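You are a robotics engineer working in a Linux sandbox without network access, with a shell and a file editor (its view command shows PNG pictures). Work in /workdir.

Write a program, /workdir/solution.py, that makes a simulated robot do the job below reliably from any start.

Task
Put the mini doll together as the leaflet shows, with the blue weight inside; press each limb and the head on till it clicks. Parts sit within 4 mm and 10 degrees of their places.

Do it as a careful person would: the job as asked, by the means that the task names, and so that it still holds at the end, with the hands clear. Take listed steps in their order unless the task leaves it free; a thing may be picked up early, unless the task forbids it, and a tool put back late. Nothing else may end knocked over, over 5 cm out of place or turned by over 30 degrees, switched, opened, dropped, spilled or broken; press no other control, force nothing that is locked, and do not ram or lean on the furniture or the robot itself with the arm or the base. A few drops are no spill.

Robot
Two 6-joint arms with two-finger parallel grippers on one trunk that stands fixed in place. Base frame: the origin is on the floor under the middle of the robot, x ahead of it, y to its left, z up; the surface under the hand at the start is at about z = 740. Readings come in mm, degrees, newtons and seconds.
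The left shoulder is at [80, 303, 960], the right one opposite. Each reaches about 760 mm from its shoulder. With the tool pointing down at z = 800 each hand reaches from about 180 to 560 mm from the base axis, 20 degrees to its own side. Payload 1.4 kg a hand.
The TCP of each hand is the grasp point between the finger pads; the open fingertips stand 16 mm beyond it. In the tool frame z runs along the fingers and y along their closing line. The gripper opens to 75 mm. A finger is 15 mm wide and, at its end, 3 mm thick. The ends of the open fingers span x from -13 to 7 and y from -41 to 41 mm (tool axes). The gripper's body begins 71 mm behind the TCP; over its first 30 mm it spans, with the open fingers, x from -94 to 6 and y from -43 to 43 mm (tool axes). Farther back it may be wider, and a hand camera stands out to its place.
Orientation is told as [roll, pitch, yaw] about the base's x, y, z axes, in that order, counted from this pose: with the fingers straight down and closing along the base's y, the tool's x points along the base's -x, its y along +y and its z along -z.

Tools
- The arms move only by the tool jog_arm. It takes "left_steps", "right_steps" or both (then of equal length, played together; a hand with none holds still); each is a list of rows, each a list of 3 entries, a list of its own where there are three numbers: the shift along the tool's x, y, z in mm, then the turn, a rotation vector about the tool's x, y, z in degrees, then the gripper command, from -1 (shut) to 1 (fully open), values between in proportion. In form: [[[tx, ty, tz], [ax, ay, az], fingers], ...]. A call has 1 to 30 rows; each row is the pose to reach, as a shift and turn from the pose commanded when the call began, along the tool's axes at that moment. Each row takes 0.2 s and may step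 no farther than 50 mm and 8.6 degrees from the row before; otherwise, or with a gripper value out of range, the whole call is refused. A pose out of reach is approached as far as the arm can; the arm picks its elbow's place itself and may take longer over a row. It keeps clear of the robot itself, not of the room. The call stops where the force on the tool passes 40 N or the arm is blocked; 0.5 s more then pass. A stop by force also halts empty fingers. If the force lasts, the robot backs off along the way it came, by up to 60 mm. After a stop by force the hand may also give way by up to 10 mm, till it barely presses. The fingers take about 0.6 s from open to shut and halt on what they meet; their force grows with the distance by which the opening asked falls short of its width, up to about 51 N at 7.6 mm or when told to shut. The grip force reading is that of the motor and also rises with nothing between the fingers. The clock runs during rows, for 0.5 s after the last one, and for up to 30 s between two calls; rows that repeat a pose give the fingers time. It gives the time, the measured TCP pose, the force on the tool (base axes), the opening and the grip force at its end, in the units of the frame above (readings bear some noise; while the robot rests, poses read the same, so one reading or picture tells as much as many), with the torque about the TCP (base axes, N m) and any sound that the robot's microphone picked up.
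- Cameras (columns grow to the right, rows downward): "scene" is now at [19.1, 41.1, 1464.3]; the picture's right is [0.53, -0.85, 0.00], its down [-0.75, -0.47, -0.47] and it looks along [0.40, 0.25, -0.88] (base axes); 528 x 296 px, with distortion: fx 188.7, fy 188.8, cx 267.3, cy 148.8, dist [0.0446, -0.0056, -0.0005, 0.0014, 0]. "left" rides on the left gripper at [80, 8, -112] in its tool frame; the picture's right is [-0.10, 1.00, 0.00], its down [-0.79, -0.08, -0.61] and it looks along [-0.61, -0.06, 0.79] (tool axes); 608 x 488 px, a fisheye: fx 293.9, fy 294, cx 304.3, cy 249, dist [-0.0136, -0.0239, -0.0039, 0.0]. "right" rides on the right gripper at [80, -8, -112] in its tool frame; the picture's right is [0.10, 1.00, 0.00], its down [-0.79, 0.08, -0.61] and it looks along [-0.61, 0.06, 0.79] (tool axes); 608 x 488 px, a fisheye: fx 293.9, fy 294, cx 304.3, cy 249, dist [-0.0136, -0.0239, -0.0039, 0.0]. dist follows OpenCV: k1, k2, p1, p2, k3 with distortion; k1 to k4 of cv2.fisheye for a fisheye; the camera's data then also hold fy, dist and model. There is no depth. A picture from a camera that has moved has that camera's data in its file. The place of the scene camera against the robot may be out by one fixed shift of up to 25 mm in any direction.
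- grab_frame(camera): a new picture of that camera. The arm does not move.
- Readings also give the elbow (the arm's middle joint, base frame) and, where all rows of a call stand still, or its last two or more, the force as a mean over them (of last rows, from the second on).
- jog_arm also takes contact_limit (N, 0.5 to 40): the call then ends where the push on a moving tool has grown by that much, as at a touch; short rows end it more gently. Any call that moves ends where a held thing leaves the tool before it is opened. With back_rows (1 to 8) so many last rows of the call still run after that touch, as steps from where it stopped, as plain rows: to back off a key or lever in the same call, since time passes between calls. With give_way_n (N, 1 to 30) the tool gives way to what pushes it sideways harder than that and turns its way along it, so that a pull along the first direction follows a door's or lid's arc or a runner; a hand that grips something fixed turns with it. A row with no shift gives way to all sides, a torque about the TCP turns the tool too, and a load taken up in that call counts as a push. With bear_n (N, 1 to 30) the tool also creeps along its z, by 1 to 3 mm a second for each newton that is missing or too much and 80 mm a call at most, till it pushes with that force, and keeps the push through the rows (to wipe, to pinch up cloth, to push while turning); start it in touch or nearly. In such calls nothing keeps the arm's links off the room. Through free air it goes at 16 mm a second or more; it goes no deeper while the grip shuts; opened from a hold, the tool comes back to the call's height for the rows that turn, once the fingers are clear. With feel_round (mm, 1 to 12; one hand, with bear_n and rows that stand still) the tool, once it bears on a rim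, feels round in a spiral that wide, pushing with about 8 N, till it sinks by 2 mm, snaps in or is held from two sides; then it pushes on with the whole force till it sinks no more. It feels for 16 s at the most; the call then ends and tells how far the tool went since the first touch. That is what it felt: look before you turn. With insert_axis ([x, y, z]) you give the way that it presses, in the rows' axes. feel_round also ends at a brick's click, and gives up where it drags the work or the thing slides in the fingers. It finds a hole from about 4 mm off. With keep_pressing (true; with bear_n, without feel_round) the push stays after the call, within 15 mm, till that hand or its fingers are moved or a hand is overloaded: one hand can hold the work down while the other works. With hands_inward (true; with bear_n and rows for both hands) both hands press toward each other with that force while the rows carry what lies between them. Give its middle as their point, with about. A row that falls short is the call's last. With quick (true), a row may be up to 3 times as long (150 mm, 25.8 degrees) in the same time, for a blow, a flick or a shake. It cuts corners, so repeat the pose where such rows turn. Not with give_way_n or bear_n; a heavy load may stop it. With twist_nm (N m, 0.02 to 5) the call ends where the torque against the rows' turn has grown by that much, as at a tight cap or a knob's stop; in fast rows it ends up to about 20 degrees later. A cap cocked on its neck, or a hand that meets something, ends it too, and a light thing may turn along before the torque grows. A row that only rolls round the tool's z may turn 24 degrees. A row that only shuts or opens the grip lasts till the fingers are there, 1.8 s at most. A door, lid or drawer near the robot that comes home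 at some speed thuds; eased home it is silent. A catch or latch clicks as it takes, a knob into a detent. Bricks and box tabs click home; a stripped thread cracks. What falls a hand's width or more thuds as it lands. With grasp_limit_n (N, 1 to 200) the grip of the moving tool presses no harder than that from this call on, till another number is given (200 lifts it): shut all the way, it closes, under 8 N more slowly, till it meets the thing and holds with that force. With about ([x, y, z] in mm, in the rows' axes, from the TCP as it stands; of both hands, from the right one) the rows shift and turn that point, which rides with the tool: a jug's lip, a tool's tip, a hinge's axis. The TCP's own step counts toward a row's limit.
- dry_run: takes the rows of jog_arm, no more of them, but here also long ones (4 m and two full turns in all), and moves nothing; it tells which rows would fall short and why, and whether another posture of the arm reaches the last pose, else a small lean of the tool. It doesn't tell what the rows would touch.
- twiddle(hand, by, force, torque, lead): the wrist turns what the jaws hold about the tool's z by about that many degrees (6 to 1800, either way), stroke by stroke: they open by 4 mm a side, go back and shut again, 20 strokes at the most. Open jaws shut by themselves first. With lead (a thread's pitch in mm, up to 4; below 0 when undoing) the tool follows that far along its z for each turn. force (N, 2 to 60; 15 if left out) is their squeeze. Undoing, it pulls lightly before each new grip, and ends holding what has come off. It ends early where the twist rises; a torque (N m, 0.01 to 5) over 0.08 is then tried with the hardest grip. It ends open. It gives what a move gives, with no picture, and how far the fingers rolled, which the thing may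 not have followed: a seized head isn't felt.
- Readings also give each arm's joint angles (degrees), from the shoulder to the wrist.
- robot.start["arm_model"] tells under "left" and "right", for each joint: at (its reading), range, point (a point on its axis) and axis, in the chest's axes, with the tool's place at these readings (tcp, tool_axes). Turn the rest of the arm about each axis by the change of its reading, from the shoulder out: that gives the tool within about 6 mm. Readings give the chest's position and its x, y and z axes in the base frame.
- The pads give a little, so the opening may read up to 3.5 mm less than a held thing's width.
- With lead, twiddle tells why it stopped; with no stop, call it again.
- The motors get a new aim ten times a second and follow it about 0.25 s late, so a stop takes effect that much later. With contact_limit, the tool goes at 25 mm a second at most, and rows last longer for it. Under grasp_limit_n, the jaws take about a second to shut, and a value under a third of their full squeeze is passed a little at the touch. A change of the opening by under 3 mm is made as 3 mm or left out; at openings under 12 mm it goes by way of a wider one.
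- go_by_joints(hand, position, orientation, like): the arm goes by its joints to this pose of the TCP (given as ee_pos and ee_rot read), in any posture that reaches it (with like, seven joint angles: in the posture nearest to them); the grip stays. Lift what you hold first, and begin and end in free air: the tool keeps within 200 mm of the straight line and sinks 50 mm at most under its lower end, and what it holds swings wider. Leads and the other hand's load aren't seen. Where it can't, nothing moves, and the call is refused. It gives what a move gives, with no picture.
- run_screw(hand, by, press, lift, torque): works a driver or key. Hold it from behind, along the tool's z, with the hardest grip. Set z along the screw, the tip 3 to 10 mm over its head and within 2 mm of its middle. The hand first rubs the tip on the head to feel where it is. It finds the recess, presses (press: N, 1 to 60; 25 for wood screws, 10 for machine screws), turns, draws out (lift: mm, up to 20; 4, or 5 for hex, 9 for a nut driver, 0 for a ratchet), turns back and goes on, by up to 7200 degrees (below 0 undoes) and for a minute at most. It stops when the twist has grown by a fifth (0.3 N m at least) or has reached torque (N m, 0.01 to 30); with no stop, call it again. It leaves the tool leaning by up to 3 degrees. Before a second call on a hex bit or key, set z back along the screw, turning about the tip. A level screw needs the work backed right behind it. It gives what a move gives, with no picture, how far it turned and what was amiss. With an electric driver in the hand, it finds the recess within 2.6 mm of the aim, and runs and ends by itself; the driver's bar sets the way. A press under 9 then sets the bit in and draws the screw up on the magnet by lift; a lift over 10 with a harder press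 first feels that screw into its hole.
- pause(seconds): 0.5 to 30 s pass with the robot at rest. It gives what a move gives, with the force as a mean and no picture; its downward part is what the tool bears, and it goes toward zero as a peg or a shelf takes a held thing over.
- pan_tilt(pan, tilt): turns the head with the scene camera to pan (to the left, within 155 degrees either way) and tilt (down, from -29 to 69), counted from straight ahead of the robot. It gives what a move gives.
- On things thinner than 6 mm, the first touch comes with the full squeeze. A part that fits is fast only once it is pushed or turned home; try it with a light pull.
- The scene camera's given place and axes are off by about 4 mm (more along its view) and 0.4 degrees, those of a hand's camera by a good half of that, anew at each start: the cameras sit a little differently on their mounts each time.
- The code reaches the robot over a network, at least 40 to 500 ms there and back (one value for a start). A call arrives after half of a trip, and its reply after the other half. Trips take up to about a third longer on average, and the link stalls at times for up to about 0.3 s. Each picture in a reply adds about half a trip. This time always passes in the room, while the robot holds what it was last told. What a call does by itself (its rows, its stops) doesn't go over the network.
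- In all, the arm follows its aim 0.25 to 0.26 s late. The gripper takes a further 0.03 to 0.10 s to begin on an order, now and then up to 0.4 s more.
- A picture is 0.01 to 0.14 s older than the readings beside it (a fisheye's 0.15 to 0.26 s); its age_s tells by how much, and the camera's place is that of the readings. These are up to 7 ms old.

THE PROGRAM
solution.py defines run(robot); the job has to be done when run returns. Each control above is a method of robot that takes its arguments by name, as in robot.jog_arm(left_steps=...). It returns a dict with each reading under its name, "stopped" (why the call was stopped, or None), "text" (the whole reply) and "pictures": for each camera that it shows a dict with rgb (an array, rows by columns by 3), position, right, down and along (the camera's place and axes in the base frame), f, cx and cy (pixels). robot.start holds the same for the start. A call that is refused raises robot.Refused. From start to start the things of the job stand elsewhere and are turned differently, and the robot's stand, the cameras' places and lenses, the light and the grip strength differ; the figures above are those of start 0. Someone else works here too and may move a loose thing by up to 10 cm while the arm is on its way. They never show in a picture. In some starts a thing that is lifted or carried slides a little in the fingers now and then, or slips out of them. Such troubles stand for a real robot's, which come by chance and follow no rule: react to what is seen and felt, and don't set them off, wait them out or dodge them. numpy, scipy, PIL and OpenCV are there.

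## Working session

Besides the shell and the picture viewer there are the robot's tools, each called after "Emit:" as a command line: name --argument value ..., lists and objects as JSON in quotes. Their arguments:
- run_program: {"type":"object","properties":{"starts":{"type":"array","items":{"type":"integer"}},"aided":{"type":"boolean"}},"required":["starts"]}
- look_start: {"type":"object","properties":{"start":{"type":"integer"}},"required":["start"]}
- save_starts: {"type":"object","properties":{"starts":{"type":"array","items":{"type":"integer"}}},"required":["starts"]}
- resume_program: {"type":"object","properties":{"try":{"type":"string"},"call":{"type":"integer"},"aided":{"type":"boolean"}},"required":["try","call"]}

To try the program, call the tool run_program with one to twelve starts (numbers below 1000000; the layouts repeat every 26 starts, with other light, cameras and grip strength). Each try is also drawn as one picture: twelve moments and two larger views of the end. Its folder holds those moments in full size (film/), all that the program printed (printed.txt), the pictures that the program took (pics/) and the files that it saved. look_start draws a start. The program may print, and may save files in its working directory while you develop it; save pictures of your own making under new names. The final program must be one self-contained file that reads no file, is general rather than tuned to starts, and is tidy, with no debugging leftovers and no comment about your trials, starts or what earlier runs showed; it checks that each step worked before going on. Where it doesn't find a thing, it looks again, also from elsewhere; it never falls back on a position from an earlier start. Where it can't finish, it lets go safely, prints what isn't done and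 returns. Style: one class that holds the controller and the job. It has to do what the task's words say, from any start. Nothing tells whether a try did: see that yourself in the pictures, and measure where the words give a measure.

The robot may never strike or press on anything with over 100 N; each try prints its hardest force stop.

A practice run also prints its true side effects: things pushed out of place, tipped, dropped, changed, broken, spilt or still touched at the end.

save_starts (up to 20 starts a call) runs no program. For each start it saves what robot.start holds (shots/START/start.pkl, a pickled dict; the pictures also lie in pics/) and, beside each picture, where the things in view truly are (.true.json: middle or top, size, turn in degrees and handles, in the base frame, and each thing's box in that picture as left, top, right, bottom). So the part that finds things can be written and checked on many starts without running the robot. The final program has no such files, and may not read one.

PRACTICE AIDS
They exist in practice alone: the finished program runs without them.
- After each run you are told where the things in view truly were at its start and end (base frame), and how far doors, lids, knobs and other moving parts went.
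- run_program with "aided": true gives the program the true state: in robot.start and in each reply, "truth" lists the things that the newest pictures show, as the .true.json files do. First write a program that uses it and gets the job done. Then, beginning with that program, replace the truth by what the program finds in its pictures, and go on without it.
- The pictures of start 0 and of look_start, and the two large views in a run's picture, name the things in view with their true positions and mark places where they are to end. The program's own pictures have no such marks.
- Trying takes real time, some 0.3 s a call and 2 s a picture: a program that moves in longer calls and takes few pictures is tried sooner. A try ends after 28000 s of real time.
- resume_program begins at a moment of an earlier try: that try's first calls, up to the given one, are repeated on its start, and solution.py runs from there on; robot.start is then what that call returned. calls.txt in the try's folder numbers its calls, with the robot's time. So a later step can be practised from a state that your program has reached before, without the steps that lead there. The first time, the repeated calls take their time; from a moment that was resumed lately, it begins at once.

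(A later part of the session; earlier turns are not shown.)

```bash
cd /workdir; cat src/n_skills.py src/o_run.py src/x_dev.py
```

```text
    # --------------------------------------------------------------- handling

    def find_in_place(self, hand, part):
        """Looks at a part that is about to be touched, which must not have gone far."""
        before = self.where(part)
        if not self.look(hand, part):
            self.slacken(hand, 4)
            if not self.look(hand, part, any_way=True):
                if part.pose is not None:
                    self.forget(part)
                raise Setback("the %s is not where it was" % part.kind)
        change = twist_of(inverse(before) @ self.where(part))
        if norm(change[:3]) > 40 or norm(change[3:]) > 25:
            raise Setback("the %s has moved" % part.kind)

    def gentle(self, part):
        """The squeeze with which a part is carried; it is harder for one that has to be set right."""
        return 3 if part is self.soother else min(5 + 2 * len(self.family(part)), 16) * (1 + part.awry)

    def grip(self, hand, part, grasp, squeeze):
        """Comes down on a part, looking on the way, and shuts the fingers on it."""
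        hand.asked = HOLDS[part.kind][0]
        self.travel(hand, raised(self.where(part) @ grasp, HOVER))
        for heights, step in (((HOVER, 40), 12), ((40, 14), 8), ((14, 0), 4)):
            self.find_in_place(hand, part)
            goal = self.where(part) @ grasp
            if self.spare(hand, goal, hand.asked, self.family(part)) < 0:
                raise Setback("no room to take the %s" % part.kind)
            self.check(hand, self.slide(hand, *raised(goal, np.array(heights)), step=step))
        self.look(hand, part)
        self.settle(hand, self.where(part) @ grasp, 1.0, tries=6)
        self.check(hand, self.set_grip(hand, 0, squeeze))
        if hand.opening < 3:
            raise Setback("the fingers missed the %s" % part.kind)
        self.put_in_fingers(hand, part)

    def inspect(self, hand, part):
        """Finds how a part sits in the fingers, in which it may have slid; tells whether it shows."""
        for mm, degrees in ((1, 3), (4, 12), (7, 30)):
            self.loosen(part, mm, degrees)
            if self.look(hand, part):
                return True
            self.check(hand, True)
        return False

    def pick(self, hand, part, grasp):
        self.park(self.other(hand))
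        if part.parent is hand:
            return
        part.awry = not lies_as_usual(part.kind, self.where(part))
        self.grip(hand, part, grasp, self.gentle(part))
        self.hand_over(part, hand)
        self.inspect(hand, part)
        self.check(hand, self.slide(hand, raised(self.where(hand), 30), step=8))

    def release(self, hand, part):
        """Opens the fingers round a part, which settles as they do, and looks at it."""
        self.set_grip(hand, HOLDS[part.kind][0])
        self.slacken(hand, 1)
        self.loosen(self.root(part), 1, 2)
        self.look(hand, part)

    def withdraw(self, hand, back=0):
        """Backs off by so much and rises clear."""
        clear, hand.way_out = self.where(hand) @ shift(0, 0, -back), None
        self.slide(hand, clear, raised(clear, HOVER - back), step=8)

    def put_down(self, hand, part, station):
        """Sets the held part down till it bears on the table."""
        def goal(height):
            return raised(station @ inverse(part.pose), height)

        self.travel(hand, goal(30))
        for height, step in ((16, 8), (7, 5)):
            self.inspect(hand, part)
            if self.spare(hand, goal(0), hand.opening, self.family(part)) < 0:
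                raise Setback("no room to set the %s down" % part.kind)
            self.check(hand, self.slide(hand, goal(height), step=step))
        self.settle(hand, goal(6), 1.0, tries=6)
        self.check(hand, self.slide(hand, goal(-6), step=3, learn=False))
        self.play([(hand, np.array([hand.q + hand.bias] * 3))])
        self.hand_over(part, None)
        self.loosen(part, 1.5, 4)
        self.put_on_table(part)
        self.release(hand, part)
        self.withdraw(hand)
        if lies_as_usual(part.kind, station) and not part.awry:
            self.loosen(part, 1, 2)
            self.find_in_place(hand, part)
        elif part.pose is not None:
            self.forget(part)

    # ------------------------------------------------------------- assembling

    def aimed(self, plan, gap, aside=0):
        """Tool pose at which the held part is so far out of its seat."""
        return self.where(self.torso) @ shift(plan.job.out * gap + aside) @ plan.seat @ inverse(plan.part.pose)

    def offset(self, plan):
        """How far the part is out of its seat and how far aside, in the torso's frame, and by how much it is turned."""
        pose = inverse(self.where(self.torso)) @ self.where(plan.part)
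        away, turned = pose[:3, 3] - plan.seat[:3, 3], norm(twist_of(inverse(plan.seat) @ pose)[3:])
        return away @ plan.job.out, away - plan.job.out * (away @ plan.job.out), turned

    def check_grasp(self, plan, allowance):
        """The part has to sit in the fingers so that the hand can bring it home."""
        hand, part, job = plan.hand, plan.part, plan.job
        lane = np.array([self.aimed(plan, gap) for gap in (RELEASE * (part is self.weight), job.entry + RUN_UP)])
        if min(self.spare(hand, lane, hand.opening, [part]), tilt_of(lane[0]) - job.tilts[0] + 6) + allowance < 0:
            part.firm = False
            raise Setback("the %s has slid in the fingers" % part.kind)

    def watch(self, plan, touched=0.0):
        """The cameras look at the part and the doll, which may have given way where they were touched."""
        for doubt in (touched, touched + 1.5, touched + 4):
            self.loosen(plan.part, 0.1 + doubt, 0.3 + 2.5 * doubt)
            self.loosen(self.torso, 0.1 + doubt, 0.3 + 2 * doubt)
            seen = {}
            for hand in plan.watchers:
                self.slacken(hand, 0.15 + min(touched, 0.5))
                self.look(hand, self.torso, plan.part)
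                seen[hand] = {part for part in self.parts if part.fit and part.fit.good}
            self.check(plan.hand, True)
            together = plan.holder or plan.part is self.soother
            if (set.union(*seen.values()) if together else seen[plan.watchers[0]]) >= {self.torso, plan.part}:
                return
        raise Setback("lost sight of the %s or of the doll" % plan.part.kind)

    def observe(self, plan):
        """The other hand lends its camera, from the side."""
        helper, job = self.other(plan.hand), plan.job
        lane = [self.where(plan.hand), self.aimed(plan, job.entry), raised(self.aimed(plan, 0), HOVER)]
        lane = self.body(plan.hand, np.array(lane), plan.hand.opening)
        points = apply(self.where(self.torso), plan.seat[:3, 3] + np.outer(job.entry + np.array([0, -20, 50]), job.out))
        sight = points[0] - (self.aimed(plan, job.entry) @ plan.hand.mount)[:3, 3]
        tool = self.viewpoint(helper, points, 160, 70 if job.out[2] else 55, lane.reshape(-1, 4), sight)[1]
        if tool is not None:
            self.travel(helper, tool)
            plan.watchers.insert(0, helper)

    def hold(self, plan):
        """The other hand takes the torso and holds it down."""
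        helper, site, job = self.other(plan.hand), self.where(self.torso), plan.job
        cost, blocked = self.assess(helper, site @ job.holds, OPEN, self.family(self.torso), [plan.part])
        apart = ball_gaps(self.body(helper, site @ job.holds, OPEN),
                          self.body(plan.hand, self.aimed(plan, 0), plan.hand.opening)).min(1)
        cost += self.bother(blocked) * 10 + 2 * np.clip(1 - apart / 30, 0, 2) ** 2 + 25 * job.holds[:, 1, 1] ** 2
        if cost.min() > 10:
            raise Setback("no room to hold the torso")
        self.grip(helper, self.torso, shift(job.out) @ job.holds[cost.argmin()], FIRM)
        plan.holder, plan.watchers = helper, [helper, plan.hand]
        self.put_on_table(self.torso)
        self.watch(plan, 0.7)

    def engage(self, plan):
        """Strokes towards the seat, each aimed by how the last one missed, till the part has entered."""
        hand, entry, aim = plan.hand, plan.job.entry, np.zeros(3)
        magnet = plan.part is self.soother
        for attempt in range(12):
            self.check_grasp(plan, 3)
            self.check(hand, self.slide(hand, self.aimed(plan, entry + 12, aim), step=4))
            self.check(hand, self.slide(hand, self.aimed(plan, entry + 3, aim), step=1.5, learn=False))
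            self.watch(plan)
            gap, aside, _ = self.offset(plan)
            if norm(aside) < (2 if magnet else 0.8) + 0.15 * attempt and not self.clicked:
                depth = 1.5 + 0.2 * attempt if magnet else 6
                self.check(hand, self.slide(hand, self.aimed(plan, entry - depth, aim), step=1.2, learn=False))
                if not self.clicked:
                    self.watch(plan, 0.5)
                    gap, aside, _ = self.offset(plan)
            if self.clicked or (gap < 1 and norm(aside) < 2.3 if magnet else gap < entry - 2.5):
                return
            aim -= 0.6 * aside
        raise Setback("the %s won't enter" % plan.part.kind)

    def pulse(self, plan, force, lean):
        """One push on the part, with the holder pushing back. Leaning keeps the hands' bodies apart."""
        site = self.where(self.torso)
        push, point = -force * site[:3, :3] @ plan.job.out, apply(site, plan.seat[:3, 3])
        leads = [(plan.hand, self.strain(plan.hand, push, point))]
        if plan.holder:
            leads.append((plan.holder, self.strain(plan.holder, -0.7 * push, point)
                          + self.strain(plan.holder, -0.4 * force * UP, site[:3, 3])))
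        shares, plans = np.r_[np.linspace(0, 1, 8), 1, 1, np.linspace(1, 0, 7)], []
        for hand, lead in leads:
            tools = forward(hand.name, backward(hand.name, hand.command) + lead * shares[:, None])
            plans.append((hand, backward(hand.name, tools @ turn(1, -lean * shares))))
        return self.play(plans)

    def press(self, plan):
        """Pushes harder and harder till the part clicks, and enters it anew where it has come askew."""
        force, lean = 8, 0
        for _ in range(12):
            gap, aside, turned = self.offset(plan)
            if not self.clicked and (gap > plan.job.entry - 2 or norm(aside) > 2 or turned > 4):
                self.check(plan.hand, self.slide(plan.hand, self.aimed(plan, gap, aside), step=1.5, learn=False))
                self.engage(plan)
            done = self.clicked or self.pulse(plan, force, lean)
            if self.clicked:
                return
            force, lean = (min(force + 3, 28), lean) if done else (force, min(lean + 6, 18))
            self.watch(plan, 0.7)
        raise Setback("the %s doesn't click" % plan.part.kind)

    def seated(self, plan):
        """Whether the picture just taken, or one from elsewhere, shows the part at its place."""
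        for slope in (None, 50, 25, 65, 40):
            if slope:
                self.loosen(self.torso, 1, 2)
                self.visit(apply(self.where(plan.part), plan.part.model.middle)[None], 170, slope, self.torso, plan.part)
            if self.torso.pose is None:
                return False
            if plan.part.fit and plan.part.fit.good:
                gap, aside, turned = self.offset(plan)
                if np.hypot(gap, norm(aside)) < 4 and turned < 10:
                    return True
        return False

    def assemble(self, plan):
        """Takes the part, brings it to its seat, makes it fast and lets go."""
        hand, part, job = plan.hand, plan.part, plan.job
        plan.holder, plan.watchers, part.firm = None, [hand], True
        self.pick(hand, part, plan.grasp)
        self.travel(hand, raised(self.aimed(plan, job.entry + RUN_UP), 50 - 35 * job.out[2]))
        shows = self.inspect(hand, part)
        self.find_in_place(hand, self.torso)
        self.check_grasp(plan, 0 if shows else -np.inf)
        self.check(hand, self.slide(hand, raised(self.aimed(plan, job.entry + RUN_UP), 12 - 12 * job.out[2]), step=8))
        self.observe(plan)
        self.watch(plan, 2)
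        hand.way_out, self.clicked = self.where(self.torso)[:3, :3] @ job.out * (job.entry + 20), False
        self.engage(plan)
        if part is self.weight:
            self.slide(hand, self.aimed(plan, RELEASE), step=4, learn=False)
        elif part is not self.soother and not self.clicked:
            self.check(hand, self.set_grip(hand, 0))
            self.watch(plan, 0.5)
            if job.holds is not None:
                self.hold(plan)
            self.press(plan)
        self.assume(part, self.torso, plan.seat, 1, 3)
        self.release(hand, part)
        seen = part.fit.good
        self.withdraw(hand, 25 if part is self.soother else 0)
        self.look(hand, self.torso, part)
        if plan.holder:
            self.park(hand)
            self.release(plan.holder, self.torso)
            self.withdraw(plan.holder)
        if not (seen or self.seated(plan)):
            self.forget(part)
            raise Setback("the %s is not at its place" % part.kind)
        self.jobs.remove(job)
        self.done.append(plan)
        for other in self.parts:
            other.moves = 0

    # ---------------------------------------------------------- the whole job

    def recover(self):
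        """After a setback: draws a part back from its seat, lets go of whatever is not carried, and rises."""
        self.rest()
        for hand in sorted(self.hands, key=lambda h: not self.held(h)):
            if self.held(hand) and hand.opening < 3:
                self.forget(self.held(hand))
            if hand.asked == 0 and not self.held(hand):
                self.play([(hand, np.linspace(backward(hand.name, hand.command), hand.q, 5))])
                self.set_grip(hand, hand.wide)
            if hand.way_out is not None:
                self.slide(hand, shift(hand.way_out) @ self.where(hand), step=4)
            if self.held(hand):
                self.set_grip(hand, 0, self.gentle(self.held(hand)))
            if self.where(hand)[2, 3] < TABLE + 2 * HOVER:
                self.withdraw(hand)
            if hand.adrift:
                self.anchor(hand, np.clip(hand.q, JOINT_LOW + 2, JOINT_HIGH - 2))
            hand.way_out = None
        if self.torso.pose is not None and not self.torso.parent:
            self.loosen(self.torso, 2, 4)

    def review(self):
        """Looks whether all that shows on the doll is still at its place; what isn't is to be done again."""
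        for plan in self.done[::-1]:
            hidden = plan.part is self.weight and self.head.parent is self.torso
            if not (hidden or self.seated(plan)):
                if self.torso.pose is None:
                    return
                self.done.remove(plan)
                self.jobs = sorted(self.jobs + [plan.job], key=lambda job: job.rank)
                self.forget(plan.part)
        self.shaken = False

    def step(self):
        """Does the next thing that is to be done."""
        if not self.shots:
            self.survey()
        elif self.missing():
            if not self.search(*self.missing()):
                self.setbacks += 4
                raise Setback("not found: " + ", ".join(part.kind for part in self.missing()))
        elif self.unsure():
            self.confirm(self.unsure()[0])
        elif self.shaken and self.where(self.torso)[2, 2] > 0.95 and not self.carried():
            self.review()
        else:
            plan = self.prepare()
            if plan:
                self.assemble(plan)
                self.setbacks, self.shaken = 0, not self.jobs

    def finish(self):
        """Sets down what is still held and takes both hands clear."""
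        for _ in range(3):
            try:
                if self.carried():
                    self.restage(self.carried())
                for hand in sorted(self.hands, key=lambda h: -self.where(h)[2, 3]):
                    self.park(hand)
                return
            except (Setback, self.robot.Refused):
                self.recover()

    def run(self):
        for _ in range(120):
            if self.setbacks > 14 or not (self.jobs or self.shaken):
                break
            try:
                self.step()
            except (Setback, self.robot.Refused) as setback:
                print("Setback:", setback)
                self.setbacks += 1
                self.recover()
        self.finish()
        print("Not fitted: " + ", ".join(job.kind for job in self.jobs) if self.jobs else "The doll is put together.")


def run(robot):
    DollMaker(robot).run()


import pickle, time, os, sys, types
sys.modules['rec'] = types.ModuleType('rec'); sys.modules['rec'].Record = Record; Record.__module__ = 'rec'
np.set_printoptions(precision=2, suppress=True, linewidth=190)


def true_pose(t):
    c = np.array(t['centre'], float); n = t['name'].split()[-1]
    if n in ('torso', 'head'):
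        return n, shift(c[0], c[1], TABLE) @ turn(2, t['yaw'] - 90) @ shift(-2.2 * (n == 'head'), 0, 0)
    if n == 'leg':
        return n, shift(c[0], c[1], TABLE) @ turn(2, t['yaw'] + 173.3) @ shift(-40, 0, 0) @ REST[n]
    if n == 'arm':
        n, s = ('left arm', 1) if t['tilt'] == 94 else ('right arm', -1)
        return n, shift(c[0], c[1], TABLE) @ turn(2, t['yaw'] + 90 * s) @ shift(-22.5, 20 * s, 0) @ REST[n]
    return n, shift(c[0], c[1], TABLE)


class Counting:
    def __init__(s, robot):
        s.r = robot; s.start = robot.start; s.Refused = robot.Refused; s.n = 0; s.last = robot.start; s.truth = robot.start.get('truth')
    def __getattr__(s, k):
        def f(**kw):
            s.n += 1; s.last = getattr(s.r, k)(**kw)
            if s.last.get('truth'): s.truth = s.last['truth']
            if s.last.get('stopped'): print('#%d STOPPED' % s.n, s.last['stopped'])
            extra = [l for l in s.last['text'].split('\n') if not l.startswith(('left', 'right', 'clock', 'chest', 'head pan', 'stops so far', 'stopped in'))]
            extra += [l for l in s.last['text'].split('\n') if 'reach' in l]
            if extra and k != 'grab_frame': print('#%d' % s.n, k, extra)
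            return s.last
        return f


class Trial(DollMaker):
    quiet = True
    def __init__(s, robot):
        os.makedirs('dbg', exist_ok=True)
        if 'BLOB' in globals():
            s.robot = Counting(robot); s.models = build_models(); s.load(BLOB)
        else: super().__init__(Counting(robot))
    def say(s, *a): print('#%d' % s.robot.n, *a)
    def state(s, full):
        return pickle.dumps({k: v for k, v in s.__dict__.items() if k not in ('robot', 'models', 'view', 'shots', 'plan') and (full or k != 'room')}, 4)
    def dump(s, name):
        for p in s.parts: p.model = None
        views = [h.__dict__.pop('view', None) for h in s.hands]
        open('dbg/%s.pkl' % name, 'wb').write(pickle.dumps((s.robot.n, s.state(not name.isdigit()))))
        for p in s.parts: p.model = s.models[p.kind]
        for h, v in zip(s.hands, views): h.view = v
    def load(s, blob):
        s.robot.n, st = pickle.loads(blob); s.__dict__.update(pickle.loads(st)); s.shots = [None]; s.clicked = False; s.__dict__.setdefault('shaken', False)
        for j in s.jobs:
            for k in list_jobs(s.models):
                if k.kind == j.kind and norm(k.seats[0, :3, 3] - j.seats[0, :3, 3]) < 12: j.__dict__.update(k.__dict__)
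        for h in s.hands: h.view = Record(focal=np.array([294., 294]), centre=np.array([304., 246]), lens=[0, -.0039, -.0239, -.0136, 1], green=np.zeros((488, 608)))
        for p in s.parts: p.model = s.models[p.kind]; p.__dict__.setdefault('awry', False)
    def snapshot(s, hand):
        v = super().snapshot(hand); s.dump('%04d' % s.robot.n)
        pickle.dump(dict(s.robot.last['pictures'][hand.name], rgb=cv2.imencode('.png', v.rgb)[1], hand=hand.name), open('dbg/%04d.pic' % s.robot.n, 'wb'))
        return v
    def draw(s, view):
        k = 2; im = cv2.resize((255 * (view.rgb / 255.) ** .7).astype(np.uint8), None, fx=k, fy=k, interpolation=cv2.INTER_CUBIC)
        for p in s.known():
            l = outline(view, p.model, s.expectation(view, p).pose, s.surroundings(view, p))
            if len(l.point) < 3: continue
            find_edges(view, l, 3)
            for uv, q, o in zip(project(view, l.point), l.sure, l.offset):
                cv2.circle(im, tuple(np.round(uv * k + .5).astype(int).tolist()), 1, (80, 80, 255) if q < .3 else (0, 255, 0) if abs(o) < 1 else (255, 0, 0), -1)
        cv2.imwrite('dbg/%04d_%s.jpg' % (s.robot.n, view.hand.name), im[..., ::-1])
    def look(s, hand, *wanted, **kw):
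        r = super().look(hand, *wanted, **kw); s.draw(hand.view)
        s.say('look', hand.name, r, ' '.join('%s%s:%.2f/%d/%d' % ('' if p.fit.good else '!', p.kind.replace(' ', '')[:5], p.fit.match, p.fit.shown, p.fit.oddness) for p in s.known() if p.fit and p.fit.shown > 15))
        return r
    def settle(s, hand, goal, within=0.6, point=(0, 0, 0), *a, **kw):
        n = s.robot.n; r = super().settle(hand, goal, within, point, *a, **kw)
        if not s.quiet or not r: s.say('settle', hand.name, r, s.robot.n - n, twist_about(apply(s.where(hand), point), goal @ inverse(s.where(hand))), 'bias', hand.bias, 'band', hand.band)
        return r
    def follow(s, hand, path, learn=True, extra=0.):
        q0, c0 = hand.q.copy(), backward(hand.name, hand.command); r = super().follow(hand, path, learn, extra)
        with open('dbg/follow.txt', 'a') as f: print(s.robot.n, hand.index, int(learn), len(path), *np.r_[q0, c0, path[-1], backward(hand.name, hand.command), hand.q].round(3), file=f)
        return r
    def from_truth(s, things):
        for t in things:
            k, P = true_pose(t)
            for p in s.parts:
                if p.kind == k and (p.pose is None or norm(p.pose[:3, 3] - P[:3, 3]) < 20):
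                    if p.pose is None: s.assume(p, None, P, 2, 3); s.put_on_table(p)
                    break
    def refresh_map(s):
        if s.shots[0] is not None: super().refresh_map()
    def pick(s, hand, part, grasp):
        s.say('PICK', hand.name, part.kind, 'at', twist_of(s.where(part)), 'tilt %.0f' % tilt_of(s.where(part) @ grasp)); super().pick(hand, part, grasp)
        s.say('picked', hand.opening, twist_of(grasp @ part.pose))
    def put_down(s, hand, part, station):
        s.say('PUT', twist_of(station)); super().put_down(hand, part, station); s.say('put', twist_of(inverse(station) @ s.where(part)))
    def watch(s, plan, touched=0.):
        a = twist_of(inverse(s.where(s.torso) @ plan.seat) @ s.where(plan.part)); super().watch(plan, touched)
        s.say('read', a[:3], 'seen', twist_of(inverse(s.where(s.torso) @ plan.seat) @ s.where(plan.part)), 'F', plan.hand.force)
    def prepare(s):
        s.dump('P%04d' % s.robot.n); return super().prepare()
    def hold(s, plan):
        s.plan = plan; s.dump('hold%04d' % s.robot.n); s.say('HOLD'); super().hold(plan)
    def pulse(s, plan, *a):
        r = super().pulse(plan, *a); s.say('pulse', plan.job.kind, a, r, 'SNAP' * s.clicked); return r
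    def press(s, plan):
        s.plan = plan; s.dump('press%04d' % s.robot.n); super().press(plan)
    def assemble(s, plan):
        s.say('JOB', plan.job.kind); super().assemble(plan); s.say('done', plan.job.kind, twist_of(inverse(plan.seat) @ plan.part.pose))
    def recover(s):
        import traceback; s.say('RECOVER', [(f.name, f.lineno) for f in traceback.extract_tb(sys.exc_info()[2])][2:]); super().recover()
    def forget(s, part):
        s.say('FORGET', part.kind); super().forget(part)
    def accept(s, view, part, fit, anew):
        super().accept(view, part, fit, anew)
        if anew: s.say('FOUND', part.kind, twist_of(s.where(part)).round(), 'merit %.2f' % fit.merit)


def run(robot):
    Trial(robot).run()
```

```bash
cd /workdir; cat src/k_core.py
```

```text
# ------------------------------------------------------------------- the job

KINDS = ("torso", "head", "weight", "leg", "leg", "left arm", "right arm", "soother")
STATES = 36 + 6 * len(KINDS)
SLACK = np.array([1.3] * 3 + [0.35] * 3)       # what joint offsets leave unexplained of a hand's pose
PLAY = np.array([0.3] * 3 + [0.9] * 3)         # of the joints, as their load changes
HOVER = 85                  # height from which a hand comes down on its work
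RELEASE = 11                # the weight is let go so far above its seat
FIRM = 200                  # no limit to the grip
MOVE_COST = {"leg": 2.5, "torso": 1.5}      # against 1 for moving any other part
SURVEY = [(210, 510, 10, 55), (340, 300, 8, 0), (340, 90, 14, -25), (450, 60, 28, -20), (460, 300, 20, 0)]
SCATTER = np.array([0.08, 0.15, 0.25, 0.25, 0.12, 0.1])    # of a joint's rest after a small move
JOINT_SETS = [np.flatnonzero(k >> np.arange(6) & 1) for k in range(1, 64)]


class Setback(Exception):
    """A step did not go as planned and has to be planned anew."""


class DollMaker:
    """Keeps one Kalman estimate of the arms' errors and the parts' poses, and works by it."""

    def __init__(self, robot):
        self.robot = robot
        self.models = build_models()
        self.covariance = np.zeros((STATES, STATES))
        self.parts = [Record(kind=kind, model=self.models[kind], slot=slice(36 + 6 * i, 42 + 6 * i), pose=None,
                             parent=None, fit=None, last_seen=None, told_from=np.inf, firm=True, awry=False,
                             moves=0, index=i) for i, kind in enumerate(KINDS)]
        self.torso, self.head, self.weight = self.parts[:3]
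        self.soother = self.parts[-1]
        self.hands = [Record(name=name, slot=slice(18 * i, 18 * i + 18), q=None, offsets=np.zeros(6),
                             slack=np.eye(4), asked=OPEN, bias=np.zeros(6), band=DEAD_BAND.copy(),
                             table=None, adrift=True, parked=False, wide=OPEN, way_out=None, index=i) for i, name in enumerate(SIDE)]
        self.jobs, self.done, self.shots, self.site, self.depth, self.clicked = list_jobs(self.models), [], [], None, 0, False
        self.random, self.setbacks, self.shaken = np.random.default_rng(0), 0, False
        self.room = map_room([], np.zeros((0, 4)))
        self.note(robot.start)
        for hand in self.hands:
            hand.command = forward(hand.name, hand.q)
            hand.mount = inverse(hand.command) @ camera_pose(robot.start["pictures"][hand.name])
            self.covariance[hand.slot, hand.slot] = np.diag(
                np.r_[0.9, 0.5, 0.5, 4, 2.8, 2.8, SLACK, [1.6] * 3, [0.25] * 3] ** 2)

    def other(self, hand):
        return self.hands[1 - hand.index]

    def held(self, hand):
        return next((part for part in self.parts if part.parent is hand), None)

    # -------------------------------------------------------------- estimate

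    def note(self, reply):
        """Takes in the readings of a reply; the farther an arm went, the less is known of its slack."""
        for hand in self.hands:
            if hand.name + "_ee_pos" not in reply:
                continue
            roll, pitch, yaw = reply[hand.name + "_ee_rot"]
            q = backward(hand.name, shift(reply[hand.name + "_ee_pos"])
                         @ turn(2, yaw) @ turn(1, pitch) @ turn(0, roll) @ DOWN)
            if hand.q is not None:
                kept = np.exp(-norm(q - hand.q) / 120)
                k = np.arange(6, 12) + hand.slot.start
                hand.slack = pose_of(kept * twist_of(hand.slack))
                self.covariance[k] *= kept
                self.covariance[:, k] *= kept
                self.covariance[k, k] += (1 - kept ** 2) * SLACK ** 2
            hand.q = q
            hand.opening = reply[hand.name + "_grip_width"]
            hand.force = np.array(reply[hand.name + "_contact_force"])
        self.clicked |= "snap" in reply.get("text", "") or "click" in reply.get("text", "")
        return reply

    def locate(self, thing, camera=False):
        """Pose of a hand, its camera or a part, and how it moves with the estimate."""
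        if thing is None:
            return np.eye(4), np.zeros((6, STATES))
        if thing in self.parts:
            pose, moves = self.where(thing), self.locate(thing.parent)[1]
            moves[:, thing.slot] += adjoint(pose)
            return pose, moves
        tool, moves = self.where(thing), np.zeros((6, STATES))
        pose = tool @ thing.mount if camera else tool
        moves[:, thing.slot] = np.hstack([self.axes(thing), adjoint(tool), adjoint(pose) * camera])
        moves[:3, thing.slot.start + 3] += LEVER
        return pose, moves

    def true_joints(self, hand, q):
        """The angles that the joints truly have at these readings."""
        return q + hand.offsets + joint_drift(hand.name, q + hand.offsets, LEVER * hand.offsets[3])

    def axes(self, hand):
        """Twist about the base's origin of a degree of each reading, as columns."""
        joints = self.true_joints(hand, hand.q + 0.1 * np.eye(7, 6, -1))
        return joint_twists(hand.name, joints[0]) @ (joints[1:] - joints[0]).T / 0.1

    def tool_at(self, hand, q):
        return forward(hand.name, self.true_joints(hand, q)) @ hand.slack

    def joints_for(self, hand, tool):
        """The readings at which the tool truly has this pose; out of reach, the elbow's is 0."""
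        shape, tool = tool.shape[:-2], tool.reshape(-1, 4, 4) @ inverse(hand.slack)
        q = backward(hand.name, shift(-LEVER * hand.offsets[3]) @ tool) - hand.offsets
        near = np.flatnonzero(joint_margin(q) > -20)
        wanted = backward(hand.name, tool[near])
        for share in (1, 0.7, 0.8, 0.8):
            miss = wanted - self.true_joints(hand, q[near])
            q[near] += share * miss
        q[near[(norm(miss) > 1.5) | (wanted[:, 2] < 22)], 2] = 0
        return q.reshape(shape + (6,))

    def where(self, thing):
        if thing is None:
            return np.eye(4)
        if thing in self.hands:
            return self.tool_at(thing, thing.q)
        if thing.pose is None:
            raise Setback("the %s is lost" % thing.kind)
        return self.where(thing.parent) @ thing.pose

    def update(self, moves, information, gradient):
        """Kalman step for a measure that depends on the estimate by moves; gives the measure's change."""
        cross = self.covariance @ moves.T
        gain = cross @ np.linalg.inv(np.eye(len(moves)) + information @ moves @ cross)
        step = -gain @ gradient
        self.covariance -= gain @ information @ cross.T
        self.covariance = (self.covariance + self.covariance.T) / 2
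        for hand in self.hands:
            offsets, slack, mount = step[hand.slot].reshape(3, 6)
            hand.offsets = hand.offsets + offsets
            hand.slack, hand.mount = hand.slack @ pose_of(slack), hand.mount @ pose_of(mount)
        for part in self.known():
            part.pose = part.pose @ pose_of(step[part.slot])
        return moves @ step

    def root(self, part):
        """The part on which this one sits, if any, that sits on no other."""
        return self.root(part.parent) if part.parent in self.parts else part

    def family(self, part):
        """The part and all that sits on it."""
        return [part] + [rider for p in self.parts if p.parent is part for rider in self.family(p)]

    def within(self, part, base):
        return np.eye(4) if part is base else self.within(part.parent, base) @ part.pose

    def known(self):
        return [part for part in self.parts if self.root(part).pose is not None]

    def whole_model(self, part):
        """The part's model with the looks and the bulk of all that sits on it."""
        members = [(p.model, self.within(p, part)) for p in self.family(part) if p is part or p is not self.weight]
        whole = Record(**vars(part.model))
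        whole.cloud = np.vstack([apply(pose, m.cloud) for m, pose in members])
        whole.cloud_normal = np.vstack([m.cloud_normal @ pose[:3, :3].T for m, pose in members])
        whole.cloud_colour = np.concatenate([m.cloud_colour for m, _ in members])
        whole.hull = np.vstack([apply(pose, m.hull) for m, pose in members])
        whole.balls = np.vstack([moved_balls(pose, m.balls) for m, pose in members])
        return whole

    def forget(self, part):
        part.last_seen, part.parent, part.pose = self.where(part), None, None

    def loosen(self, part, mm, degrees):
        """The part may have moved by about so much (numbers, or triples in its own axes).

        Between the fingers it moves mostly along the pads and round their closing line.
        """
        lever, spread = adjoint(shift(part.model.middle)), np.r_[np.broadcast_to(mm, 3), np.broadcast_to(degrees, 3)]
        if part.parent in self.hands:
            lever, spread = adjoint(inverse(part.pose) @ shift(HOLDS[part.kind][1])), spread * (1, 0.5, 1, 0.5, 1, 0.5)
        self.covariance[part.slot, part.slot] += lever @ np.diag(spread ** 2.0) @ lever.T

    def assume(self, part, parent, pose, mm, degrees):
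        """Starts the estimate of a part anew."""
        part.parent, part.pose = parent, pose
        self.covariance[part.slot] = self.covariance[:, part.slot] = 0
        self.loosen(part, mm, degrees)

    def hand_over(self, part, parent):
        """From now on the part rides with this hand or part, or with none."""
        (pose, moves), (base, base_moves) = self.locate(part), self.locate(parent)
        change = np.eye(STATES)
        change[part.slot] = adjoint(inverse(pose)) @ (moves - base_moves)
        self.covariance = change @ self.covariance @ change.T
        part.parent, part.pose = parent, inverse(base) @ pose

    def put_on_table(self, part):
        """Tells the estimate that the part rests on the table: in its usual way, or else on its lowest point."""
        for _ in range(2):
            pose, moves = self.locate(part)
            foot = pose @ inverse(REST[part.kind])
            spread = np.array([0.4, *[3.0 if part.kind in LIMBS else 0.4] * 2])
            if not lies_as_usual(part.kind, pose):
                hull = apply(pose, self.whole_model(part).hull)
                foot, spread = shift(hull[hull[:, 2].argmin()]), np.array([1, np.inf, np.inf])
            misfit = np.array([foot[2, 3] - TABLE, -foot[1, 2] / RAD, foot[0, 2] / RAD])
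            information = np.diag(1 / spread ** 2)
            self.update((adjoint(shift(-foot[:3, 3])) @ moves)[2:5], information, information @ misfit)

    def put_in_fingers(self, hand, part):
        """Tells the estimate that the shut fingers have drawn the part into their middle and along their pads."""
        _, pinch, _, lines = HOLDS[part.kind]
        (tool, tool_moves), (pose, moves) = self.locate(hand), self.locate(part)
        point, direction, _ = min(lines, key=lambda line: norm(apply(pose, line[0]) - apply(tool, pinch)))
        point, direction, across = apply(pose, point), pose[:3, :3] @ direction, tool[:3, 1]
        self.loosen(part, 1 + 3 * np.abs(across @ pose[:3, :3]), 4)
        slope = np.array([[*across, 0, 0, 0], [0, 0, 0, *np.cross(direction, across)]])
        misfit = np.array([across @ (point - tool[:3, 3]), across @ direction / RAD])
        information = np.diag(1 / (np.array([0.5, 1]) + np.array([0.02, 0.06]) * hand.opening) ** 2)
        self.update(slope @ adjoint(shift(-point)) @ (moves - tool_moves), information, information @ misfit)

    # --------------------------------------------------------------- looking

    def snapshot(self, hand):
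        picture = self.note(self.robot.grab_frame(camera=hand.name))["pictures"][hand.name]
        colour = table_colour(picture["rgb"])
        if colour is not None:
            hand.table = colour if hand.table is None else 0.6 * hand.table + 0.4 * colour
        view = make_view(picture, hand.table if hand.table is not None else np.array([100, 120, 100.0]))
        view.hand, view.strays = hand, []
        return view

    def camera(self, hand):
        return self.where(hand) @ hand.mount

    def surroundings(self, view, part):
        """The other parts and the hands in the frame of this view's camera, and what rides with the part."""
        to_camera = inverse(self.camera(view.hand))
        family = self.family(part)
        return Record(parts=[(p.model, to_camera @ self.where(p)) for p in self.known() if p not in family],
                      riders=[(p.model, self.within(p, part)) for p in family[1:]],
                      hulls=[planes @ inverse(to_camera @ self.where(hand)) for hand in self.hands
                             for planes in hand_hulls(hand.opening)])

    def expectation(self, view, part):
        """Pose of the part in the camera frame; how its twist about its middle moves with the estimate, and spreads."""
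        (camera, camera_moves), (pose, moves) = self.locate(view.hand, camera=True), self.locate(part)
        pose = inverse(camera) @ pose
        middle = apply(pose, part.model.middle)
        moves = adjoint(inverse(camera @ shift(middle))) @ (moves - camera_moves)
        spread = moves @ self.covariance @ moves.T + np.diag([0.3] * 3 + [0.5] * 3) ** 2
        turning = np.trace(spread[3:, 3:]) * (0.6 * part.model.radius * RAD) ** 2
        return Record(pose=pose, middle=middle, moves=moves, spread=spread,
                      wobble=np.sqrt(np.trace(spread[:3, :3]) + turning))

    def match(self, view, part, expected, needed):
        """Best fit of the part around where it is expected; several starts where that is unsure."""
        reach = np.clip(1.5 * expected.wobble * FOCAL / norm(expected.middle), 5, 30)
        reaches = [r for r in (30, 20, 13, 8, 5, 3, 2, 2) if r <= reach]
        around = self.surroundings(view, part)
        random = np.random.default_rng(0)
        best = None
        for k in range(int(reach / 5 + needed * (2 + min(expected.wobble, 25)))):
            start = about(expected.middle, random.multivariate_normal(np.zeros(6), expected.spread) * (k > 0))
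            fit = fit_part(view, part.model, expected.pose, expected.spread, around, start @ expected.pose,
                           reaches[-6:] if k % 2 else reaches)
            fit.merit = fit.match * min(1, fit.shown / 40) - 0.004 * fit.oddness
            if best is None or fit.merit > best.merit:
                best = fit
            if best.match > 0.85 - 0.01 * k and best.shown > 50 and best.oddness < 20:
                break
        best.good = (best.match > max(0.55 - best.matched / 2000, 0.42) and best.oddness < 45
                     and best.matched > min(25, part.model.radius))
        return best

    def absorb(self, view, part, fit):
        """Updates the estimate with a fit, allowing for what is wrong in models and lenses."""
        expected = self.expectation(view, part)
        middle = apply(fit.pose, part.model.middle)
        doubt = np.diag([0.1] * 3 + [0.3] * 3) ** 2
        doubt[:3, :3] += 0.004 ** 2 * np.outer(middle, middle)
        damping = np.linalg.inv(np.eye(6) + fit.information @ doubt)
        information, away = damping @ fit.information, twist_about(middle, expected.pose @ inverse(fit.pose))
        away += self.update(expected.moves, information, damping @ fit.gradient + information @ away)
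        part.pose = inverse(self.where(part.parent)) @ self.camera(view.hand) @ about(middle, away) @ fit.pose

    def bare(self, view, part, expected):
        """Whether the picture shows the table where the part should be."""
        points = apply(expected.pose, part.model.cloud[:200])
        uv = project(view, points)
        shows = in_picture(view, uv) & (cast_on_hulls(self.surroundings(view, part).hulls, unit(points)) > norm(points))
        return expected.wobble < 8 and (shows * sample(view.ground, uv)).mean() > 0.6

    def track(self, view, wanted, wobble):
        """Refines the known parts in the picture, nearest first; forgets a loose one that has left its place."""
        eye = self.camera(view.hand)[:3, 3]
        for part in sorted(self.known(), key=lambda p: norm(self.where(p)[:3, 3] - eye) / p.model.radius):
            if part not in self.known():
                continue
            expected, needed = self.expectation(view, part), part in wanted
            shows = norm(expected.middle) < 520 and in_picture(view, project(view, expected.middle), 10)
            if part.fit is None and (needed or shows) and (part.parent or expected.wobble < wobble):
                part.fit = self.match(view, part, expected, needed)
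                if part.fit.good:
                    self.absorb(view, part, part.fit)
                elif part.parent is None and self.bare(view, part, expected):
                    self.forget(part)

    def recognise(self, view, patch, colour, sought, any_way):
        """Kind and fit of the part that a patch shows best; less likely one that is known to lie elsewhere."""
        camera, best = self.camera(view.hand), Record(merit=0.0)
        parts = [p for p in self.parts if p.parent is None and p.model.colour == colour
                 and (p in sought or not (p.fit and p.fit.good))]
        for part in {p.kind: p for p in sorted(parts, key=lambda p: (p in sought, p.last_seen is not None))}.values():
            fallen = part in sought and (part.last_seen is not None or any_way and part.pose is None)
            around, model = self.surroundings(view, part), self.whole_model(part)
            around.parts = []
            ways = ways_to_lie(part.kind, model, fallen)
            fit = identify(view, camera, model, ways, patch, around, 7 if fallen else 4 if part.index < 2 else 1)
            fit.kind, fit.good = part.kind, True
            fit.merit -= 0.08 * (part not in sought and any(p.last_seen is not None for p in sought))
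            best = fit if fit.merit > best.merit else best
        best.spot = camera[:3, :3] @ rays_of(view, patch.centre)
        best.spot = camera[:3, 3] + best.spot * (TABLE + 12 - camera[2, 3]) / min(best.spot[2], -0.1)
        return best

    def discover(self, view, any_way):
        """Tells what the patches are that no well-known part explains."""
        sought = []
        for part in self.parts:
            if part.parent is None and part.pose is None:
                sought.append(part)
            elif part.parent is None:
                expected = self.expectation(view, part)
                doubtful = part.last_seen is not None or (not part.fit.good if part.fit else expected.wobble >= 12)
                if part in (self.torso, self.head) and part.fit and part.told_from > 250:
                    doubtful |= norm(expected.middle) < 1.1 * part.told_from
                if doubtful and in_picture(view, project(view, expected.middle), 10):
                    sought.append(part)
        if not sought:
            return
        taken = np.zeros(view.ground.shape, np.uint8)
        for part in self.known():
            if self.root(part) not in sought:
                points = apply(self.expectation(view, part).pose, part.model.cloud[:1200])
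                for uv, depth in zip(project(view, points).astype(int).tolist(), norm(points)):
                    cv2.circle(taken, uv, int(1.5 + 500 / depth), 1, -1)
        fits = [self.recognise(view, patch, colour, sought, any_way) for colour in {p.model.colour for p in sought}
                for patch in patches(view, colour, taken > 0)]
        view.strays = [fit.spot for fit in fits if fit.merit <= 0.76]
        for fit in sorted([fit for fit in fits if fit.merit > 0.76], key=lambda f: (f.kind == "leg", -f.merit)):
            choices = [(self.misfit(view, part, fit), part.index) for part in sought if part.kind == fit.kind]
            if choices and min(choices)[0] < np.inf:
                part = self.parts[min(choices)[1]]
                sought.remove(part)
                self.accept(view, part, fit, anew=min(choices)[0] >= 30)

    def is_piece_of_doll(self, part, pose):
        """Whether what was taken for a loose part at this pose lies where the doll is."""
        if part is self.torso or part.model.colour != SKIN or self.torso.pose is None:
            return False
        doll = moved_balls(self.where(self.torso), self.whole_model(self.torso).balls)
        return np.median(ball_gaps(doll, moved_balls(pose, part.model.balls) * (1, 1, 1, 0))) < 4

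    def misfit(self, view, part, fit):
        """How ill a newly seen thing fits the part: under 30 it is the part at its place."""
        last = part.last_seen if part.pose is None else self.where(part)
        if part.kind in ROUND and last is not None:
            fit.pose = fit.pose @ turn(2, azimuth((inverse(self.camera(view.hand) @ fit.pose) @ last)[:3, 0]))
        if self.is_piece_of_doll(part, self.camera(view.hand) @ fit.pose):
            return np.inf
        if part.pose is None:
            return 1000.0
        expected = self.expectation(view, part)
        away = twist_about(expected.middle, fit.pose @ inverse(expected.pose))
        spread = expected.spread + np.diag([2.0] * 3 + [5.0] * 3) ** 2
        spread[:3, :3] += 0.04 ** 2 * np.outer(expected.middle, expected.middle)
        odd = away @ np.linalg.solve(spread, away)
        if odd < 30:
            return odd
        if norm(away[:3]) > 140 or (part.fit and part.fit.good and part.fit.match > fit.match - 0.02):
            return np.inf
        return 30 + norm(away[:3]) * (1 + 30 * (part.kind == "leg"))

    def accept(self, view, part, fit, anew):
        """Takes a recognised thing into the estimate."""
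        if anew:
            self.assume(part, None, self.camera(view.hand) @ fit.pose, 60, 5 if part.kind in ROUND else 25)
        if anew or not (part.fit and part.fit.good):
            self.absorb(view, part, fit)
        if anew:
            self.put_on_table(part)
        if anew and part is self.torso:
            self.shaken = True
            for other in self.known():
                if other.parent is None and self.is_piece_of_doll(other, other.pose):
                    other.pose = None
        distance = norm(apply(fit.pose, part.model.middle))
        part.fit, part.told_from = fit, distance if anew else min(distance, part.told_from)

    def look(self, hand, *wanted, any_way=False):
        """Takes a picture and takes in every part in it; tells whether the wanted parts were seen."""
        view = hand.view = self.snapshot(hand)
        for part in self.parts:
            part.fit = None
        self.track(view, wanted, 12)
        self.discover(view, any_way)
        self.track(view, wanted, np.inf)
        return all(part.fit and part.fit.good for part in wanted)

    # ---------------------------------------------------------------- moving

    def play(self, plans, **options):
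        """Commands rows of joint angles, given as (hand, rows); False where the robot stopped by itself."""
        count = max(len(rows) for _, rows in plans)
        paths = [np.clip(np.vstack([backward(hand.name, hand.command), rows] + [rows[-1:]] * (count - len(rows))),
                         JOINT_LOW + 0.5, JOINT_HIGH - 0.5) for hand, rows in plans]
        while True:
            poses = [forward(hand.name, path) for (hand, _), path in zip(plans, paths)]
            steps = np.array([[twist_of(m) for m in inverse(p[:-1]) @ p[1:]] for p in poses])
            long = np.flatnonzero(((norm(steps[..., :3]) > 46) | (norm(steps[..., 3:]) > 8)).any(0))
            if not len(long):
                break
            paths = [np.insert(path, long + 1, (path[long] + path[long + 1]) / 2, 0) for path in paths]
        for first in range(1, len(paths[0]), 30):
            steps = {}
            for (hand, _), path in zip(plans, poses):
                twists = [twist_of(m) for m in inverse(hand.command) @ path[first:first + 30]]
                steps[hand.name + "_steps"] = [[t[:3].tolist(), t[3:].tolist(), float(2 * hand.asked / OPEN - 1)]
                                               for t in twists]
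                hand.command = path[first:first + 30][-1]
            reply = self.note(self.robot.jog_arm(**steps, **options))
            if reply["stopped"] or "out of reach" in reply["text"]:
                for hand, _ in plans:
                    hand.command, hand.adrift = forward(hand.name, hand.q), True
                return False
        return True

    def rest(self):
        """Waits till arms and fingers have stopped creeping."""
        for _ in range(8):
            before = np.array([[*hand.q, hand.opening / 5] for hand in self.hands])
            self.note(self.robot.pause(seconds=0.5))
            if np.abs(before - [[*hand.q, hand.opening / 5] for hand in self.hands]).max() < 0.1:
                return

    def follow(self, hand, path, learn=True, extra=0.0):
        """Moves along a path of readings, leading each joint by its friction; in free air, learns the lag."""
        moving = np.diff(np.vstack([hand.q, path]), axis=0)
        way = np.where(np.abs(moving) > 0.01, np.sign(moving), 0)
        band = hand.band + [0, 0.5 * abs(np.sin(path[-1, 1] * RAD)), 0, 0, 0, 0]
        rows = path + hand.bias + way * (band + extra)
        done = self.play([(hand, np.vstack([rows, rows[-1:], rows[-1:]]))])
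        if done and learn and (np.abs(path[-1] - hand.q) > DEAD_BAND).any():
            self.rest()
        if done and learn and hand.adrift:
            hand.command = forward(hand.name, backward(hand.name, hand.command) + 0.7 * (hand.q - path[-1]))
        elif done and learn:
            short = np.clip(path[-1] - hand.q, -0.5, 0.5) * np.abs(way[-1])
            hand.bias = np.clip(hand.bias + 0.15 * short, -0.6, 0.6)
            hand.band = np.clip(hand.band + 0.08 * way[-1] * short, 0.1, 1.0)
        return done

    def slide(self, hand, *goals, step=12.0, learn=True):
        """Moves the tool in straight lines through these poses, as far as the joints allow."""
        poses = [self.where(hand)]
        for goal in goals:
            way = twist_of(inverse(poses[-1]) @ goal)
            poses += list(between(poses[-1], goal, int(max(norm(way[:3]), 3 * norm(way[3:])) / step) + 1))
        path = self.joints_for(hand, np.array(poses[1:]))
        count = np.cumprod(joint_margin(path) > min(joint_margin(hand.q), 0) - 2).sum()
        return count > 0 and self.follow(hand, path[:count], learn) and count == len(path)

    def settle(self, hand, goal, within, point=(0, 0, 0), loose=None, tries=14):
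        """Nudges the tool till this point of it is within so much of the goal, less strictly along loose."""
        weights = np.diag([1, 1, 1, 0.35, 0.35, 0.35])
        if loose is not None:
            weights[:3, :3] -= 0.6 * np.outer(loose, loose)
        extra, last = np.zeros(6), np.zeros(6)
        for _ in range(tries):
            tool = self.where(hand)
            centre = apply(tool, point)
            miss = weights @ twist_about(centre, goal @ inverse(tool))
            if norm(miss) < within:
                return True
            moves = weights @ adjoint(shift(-centre)) @ self.axes(hand)
            scatter = (norm(moves.T) * SCATTER) ** 2
            best = np.inf
            for used in JOINT_SETS:
                trial = np.zeros(6)
                trial[used] = np.linalg.lstsq(moves[:, used], miss, rcond=1e-3)[0]
                cost = norm(miss - moves @ trial) ** 2 + 0.25 * scatter[used].sum()
                if cost < best:
                    best, step = cost, trial
            before, extra = hand.q, extra * (step * last > 0)
            if not self.follow(hand, before + step * np.array([[0.3], [0.7], [1]]), False, extra - 0.1):
                break
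            last = step
            extra = np.clip(extra + np.sign(step) * (before + step - hand.q), -0.2, 0.6)
        return False

    def anchor(self, hand, q):
        """Goes to these readings by joints, which also makes the commanded pose known exactly."""
        tool = forward(hand.name, q)
        r = tool @ DOWN
        angles = np.array([np.arctan2(r[2, 1], r[2, 2]), -np.arcsin(r[2, 0]), np.arctan2(r[1, 0], r[0, 0])]) / RAD
        try:
            self.note(self.robot.go_by_joints(hand=hand.name, position=tool[:3, 3].tolist(),
                                              orientation=angles.tolist(), like=np.insert(q, 2, 0).tolist()))
        except self.robot.Refused:
            return
        hand.command, hand.bias, hand.adrift = tool, np.zeros(6), False

    def set_grip(self, hand, opening, squeeze=FIRM):
        hand.asked, hand.wide = opening, opening or hand.asked or hand.wide
        done = self.play([(hand, np.array([backward(hand.name, hand.command)] * 4))], grasp_limit_n=squeeze)
        if squeeze < FIRM:
            self.rest()
        return done

    def strain(self, hand, force, point):
        """By how much the command has to lead the joints for the soft arm to put this force on a point."""
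        moves = adjoint(shift(-point)) @ self.axes(hand)
        return moves[:3].T @ force / RAD / 1000 / STIFFNESS

    def slacken(self, hand, share):
        """A change of load shifts the play in the joints, which the readings don't show."""
        k = slice(hand.slot.start + 6, hand.slot.start + 12)
        play = adjoint(inverse(self.where(hand))) @ self.axes(hand) * PLAY
        self.covariance[k, k] += share ** 2 * (play @ play.T + np.diag(0.5 * SLACK) ** 2)
```

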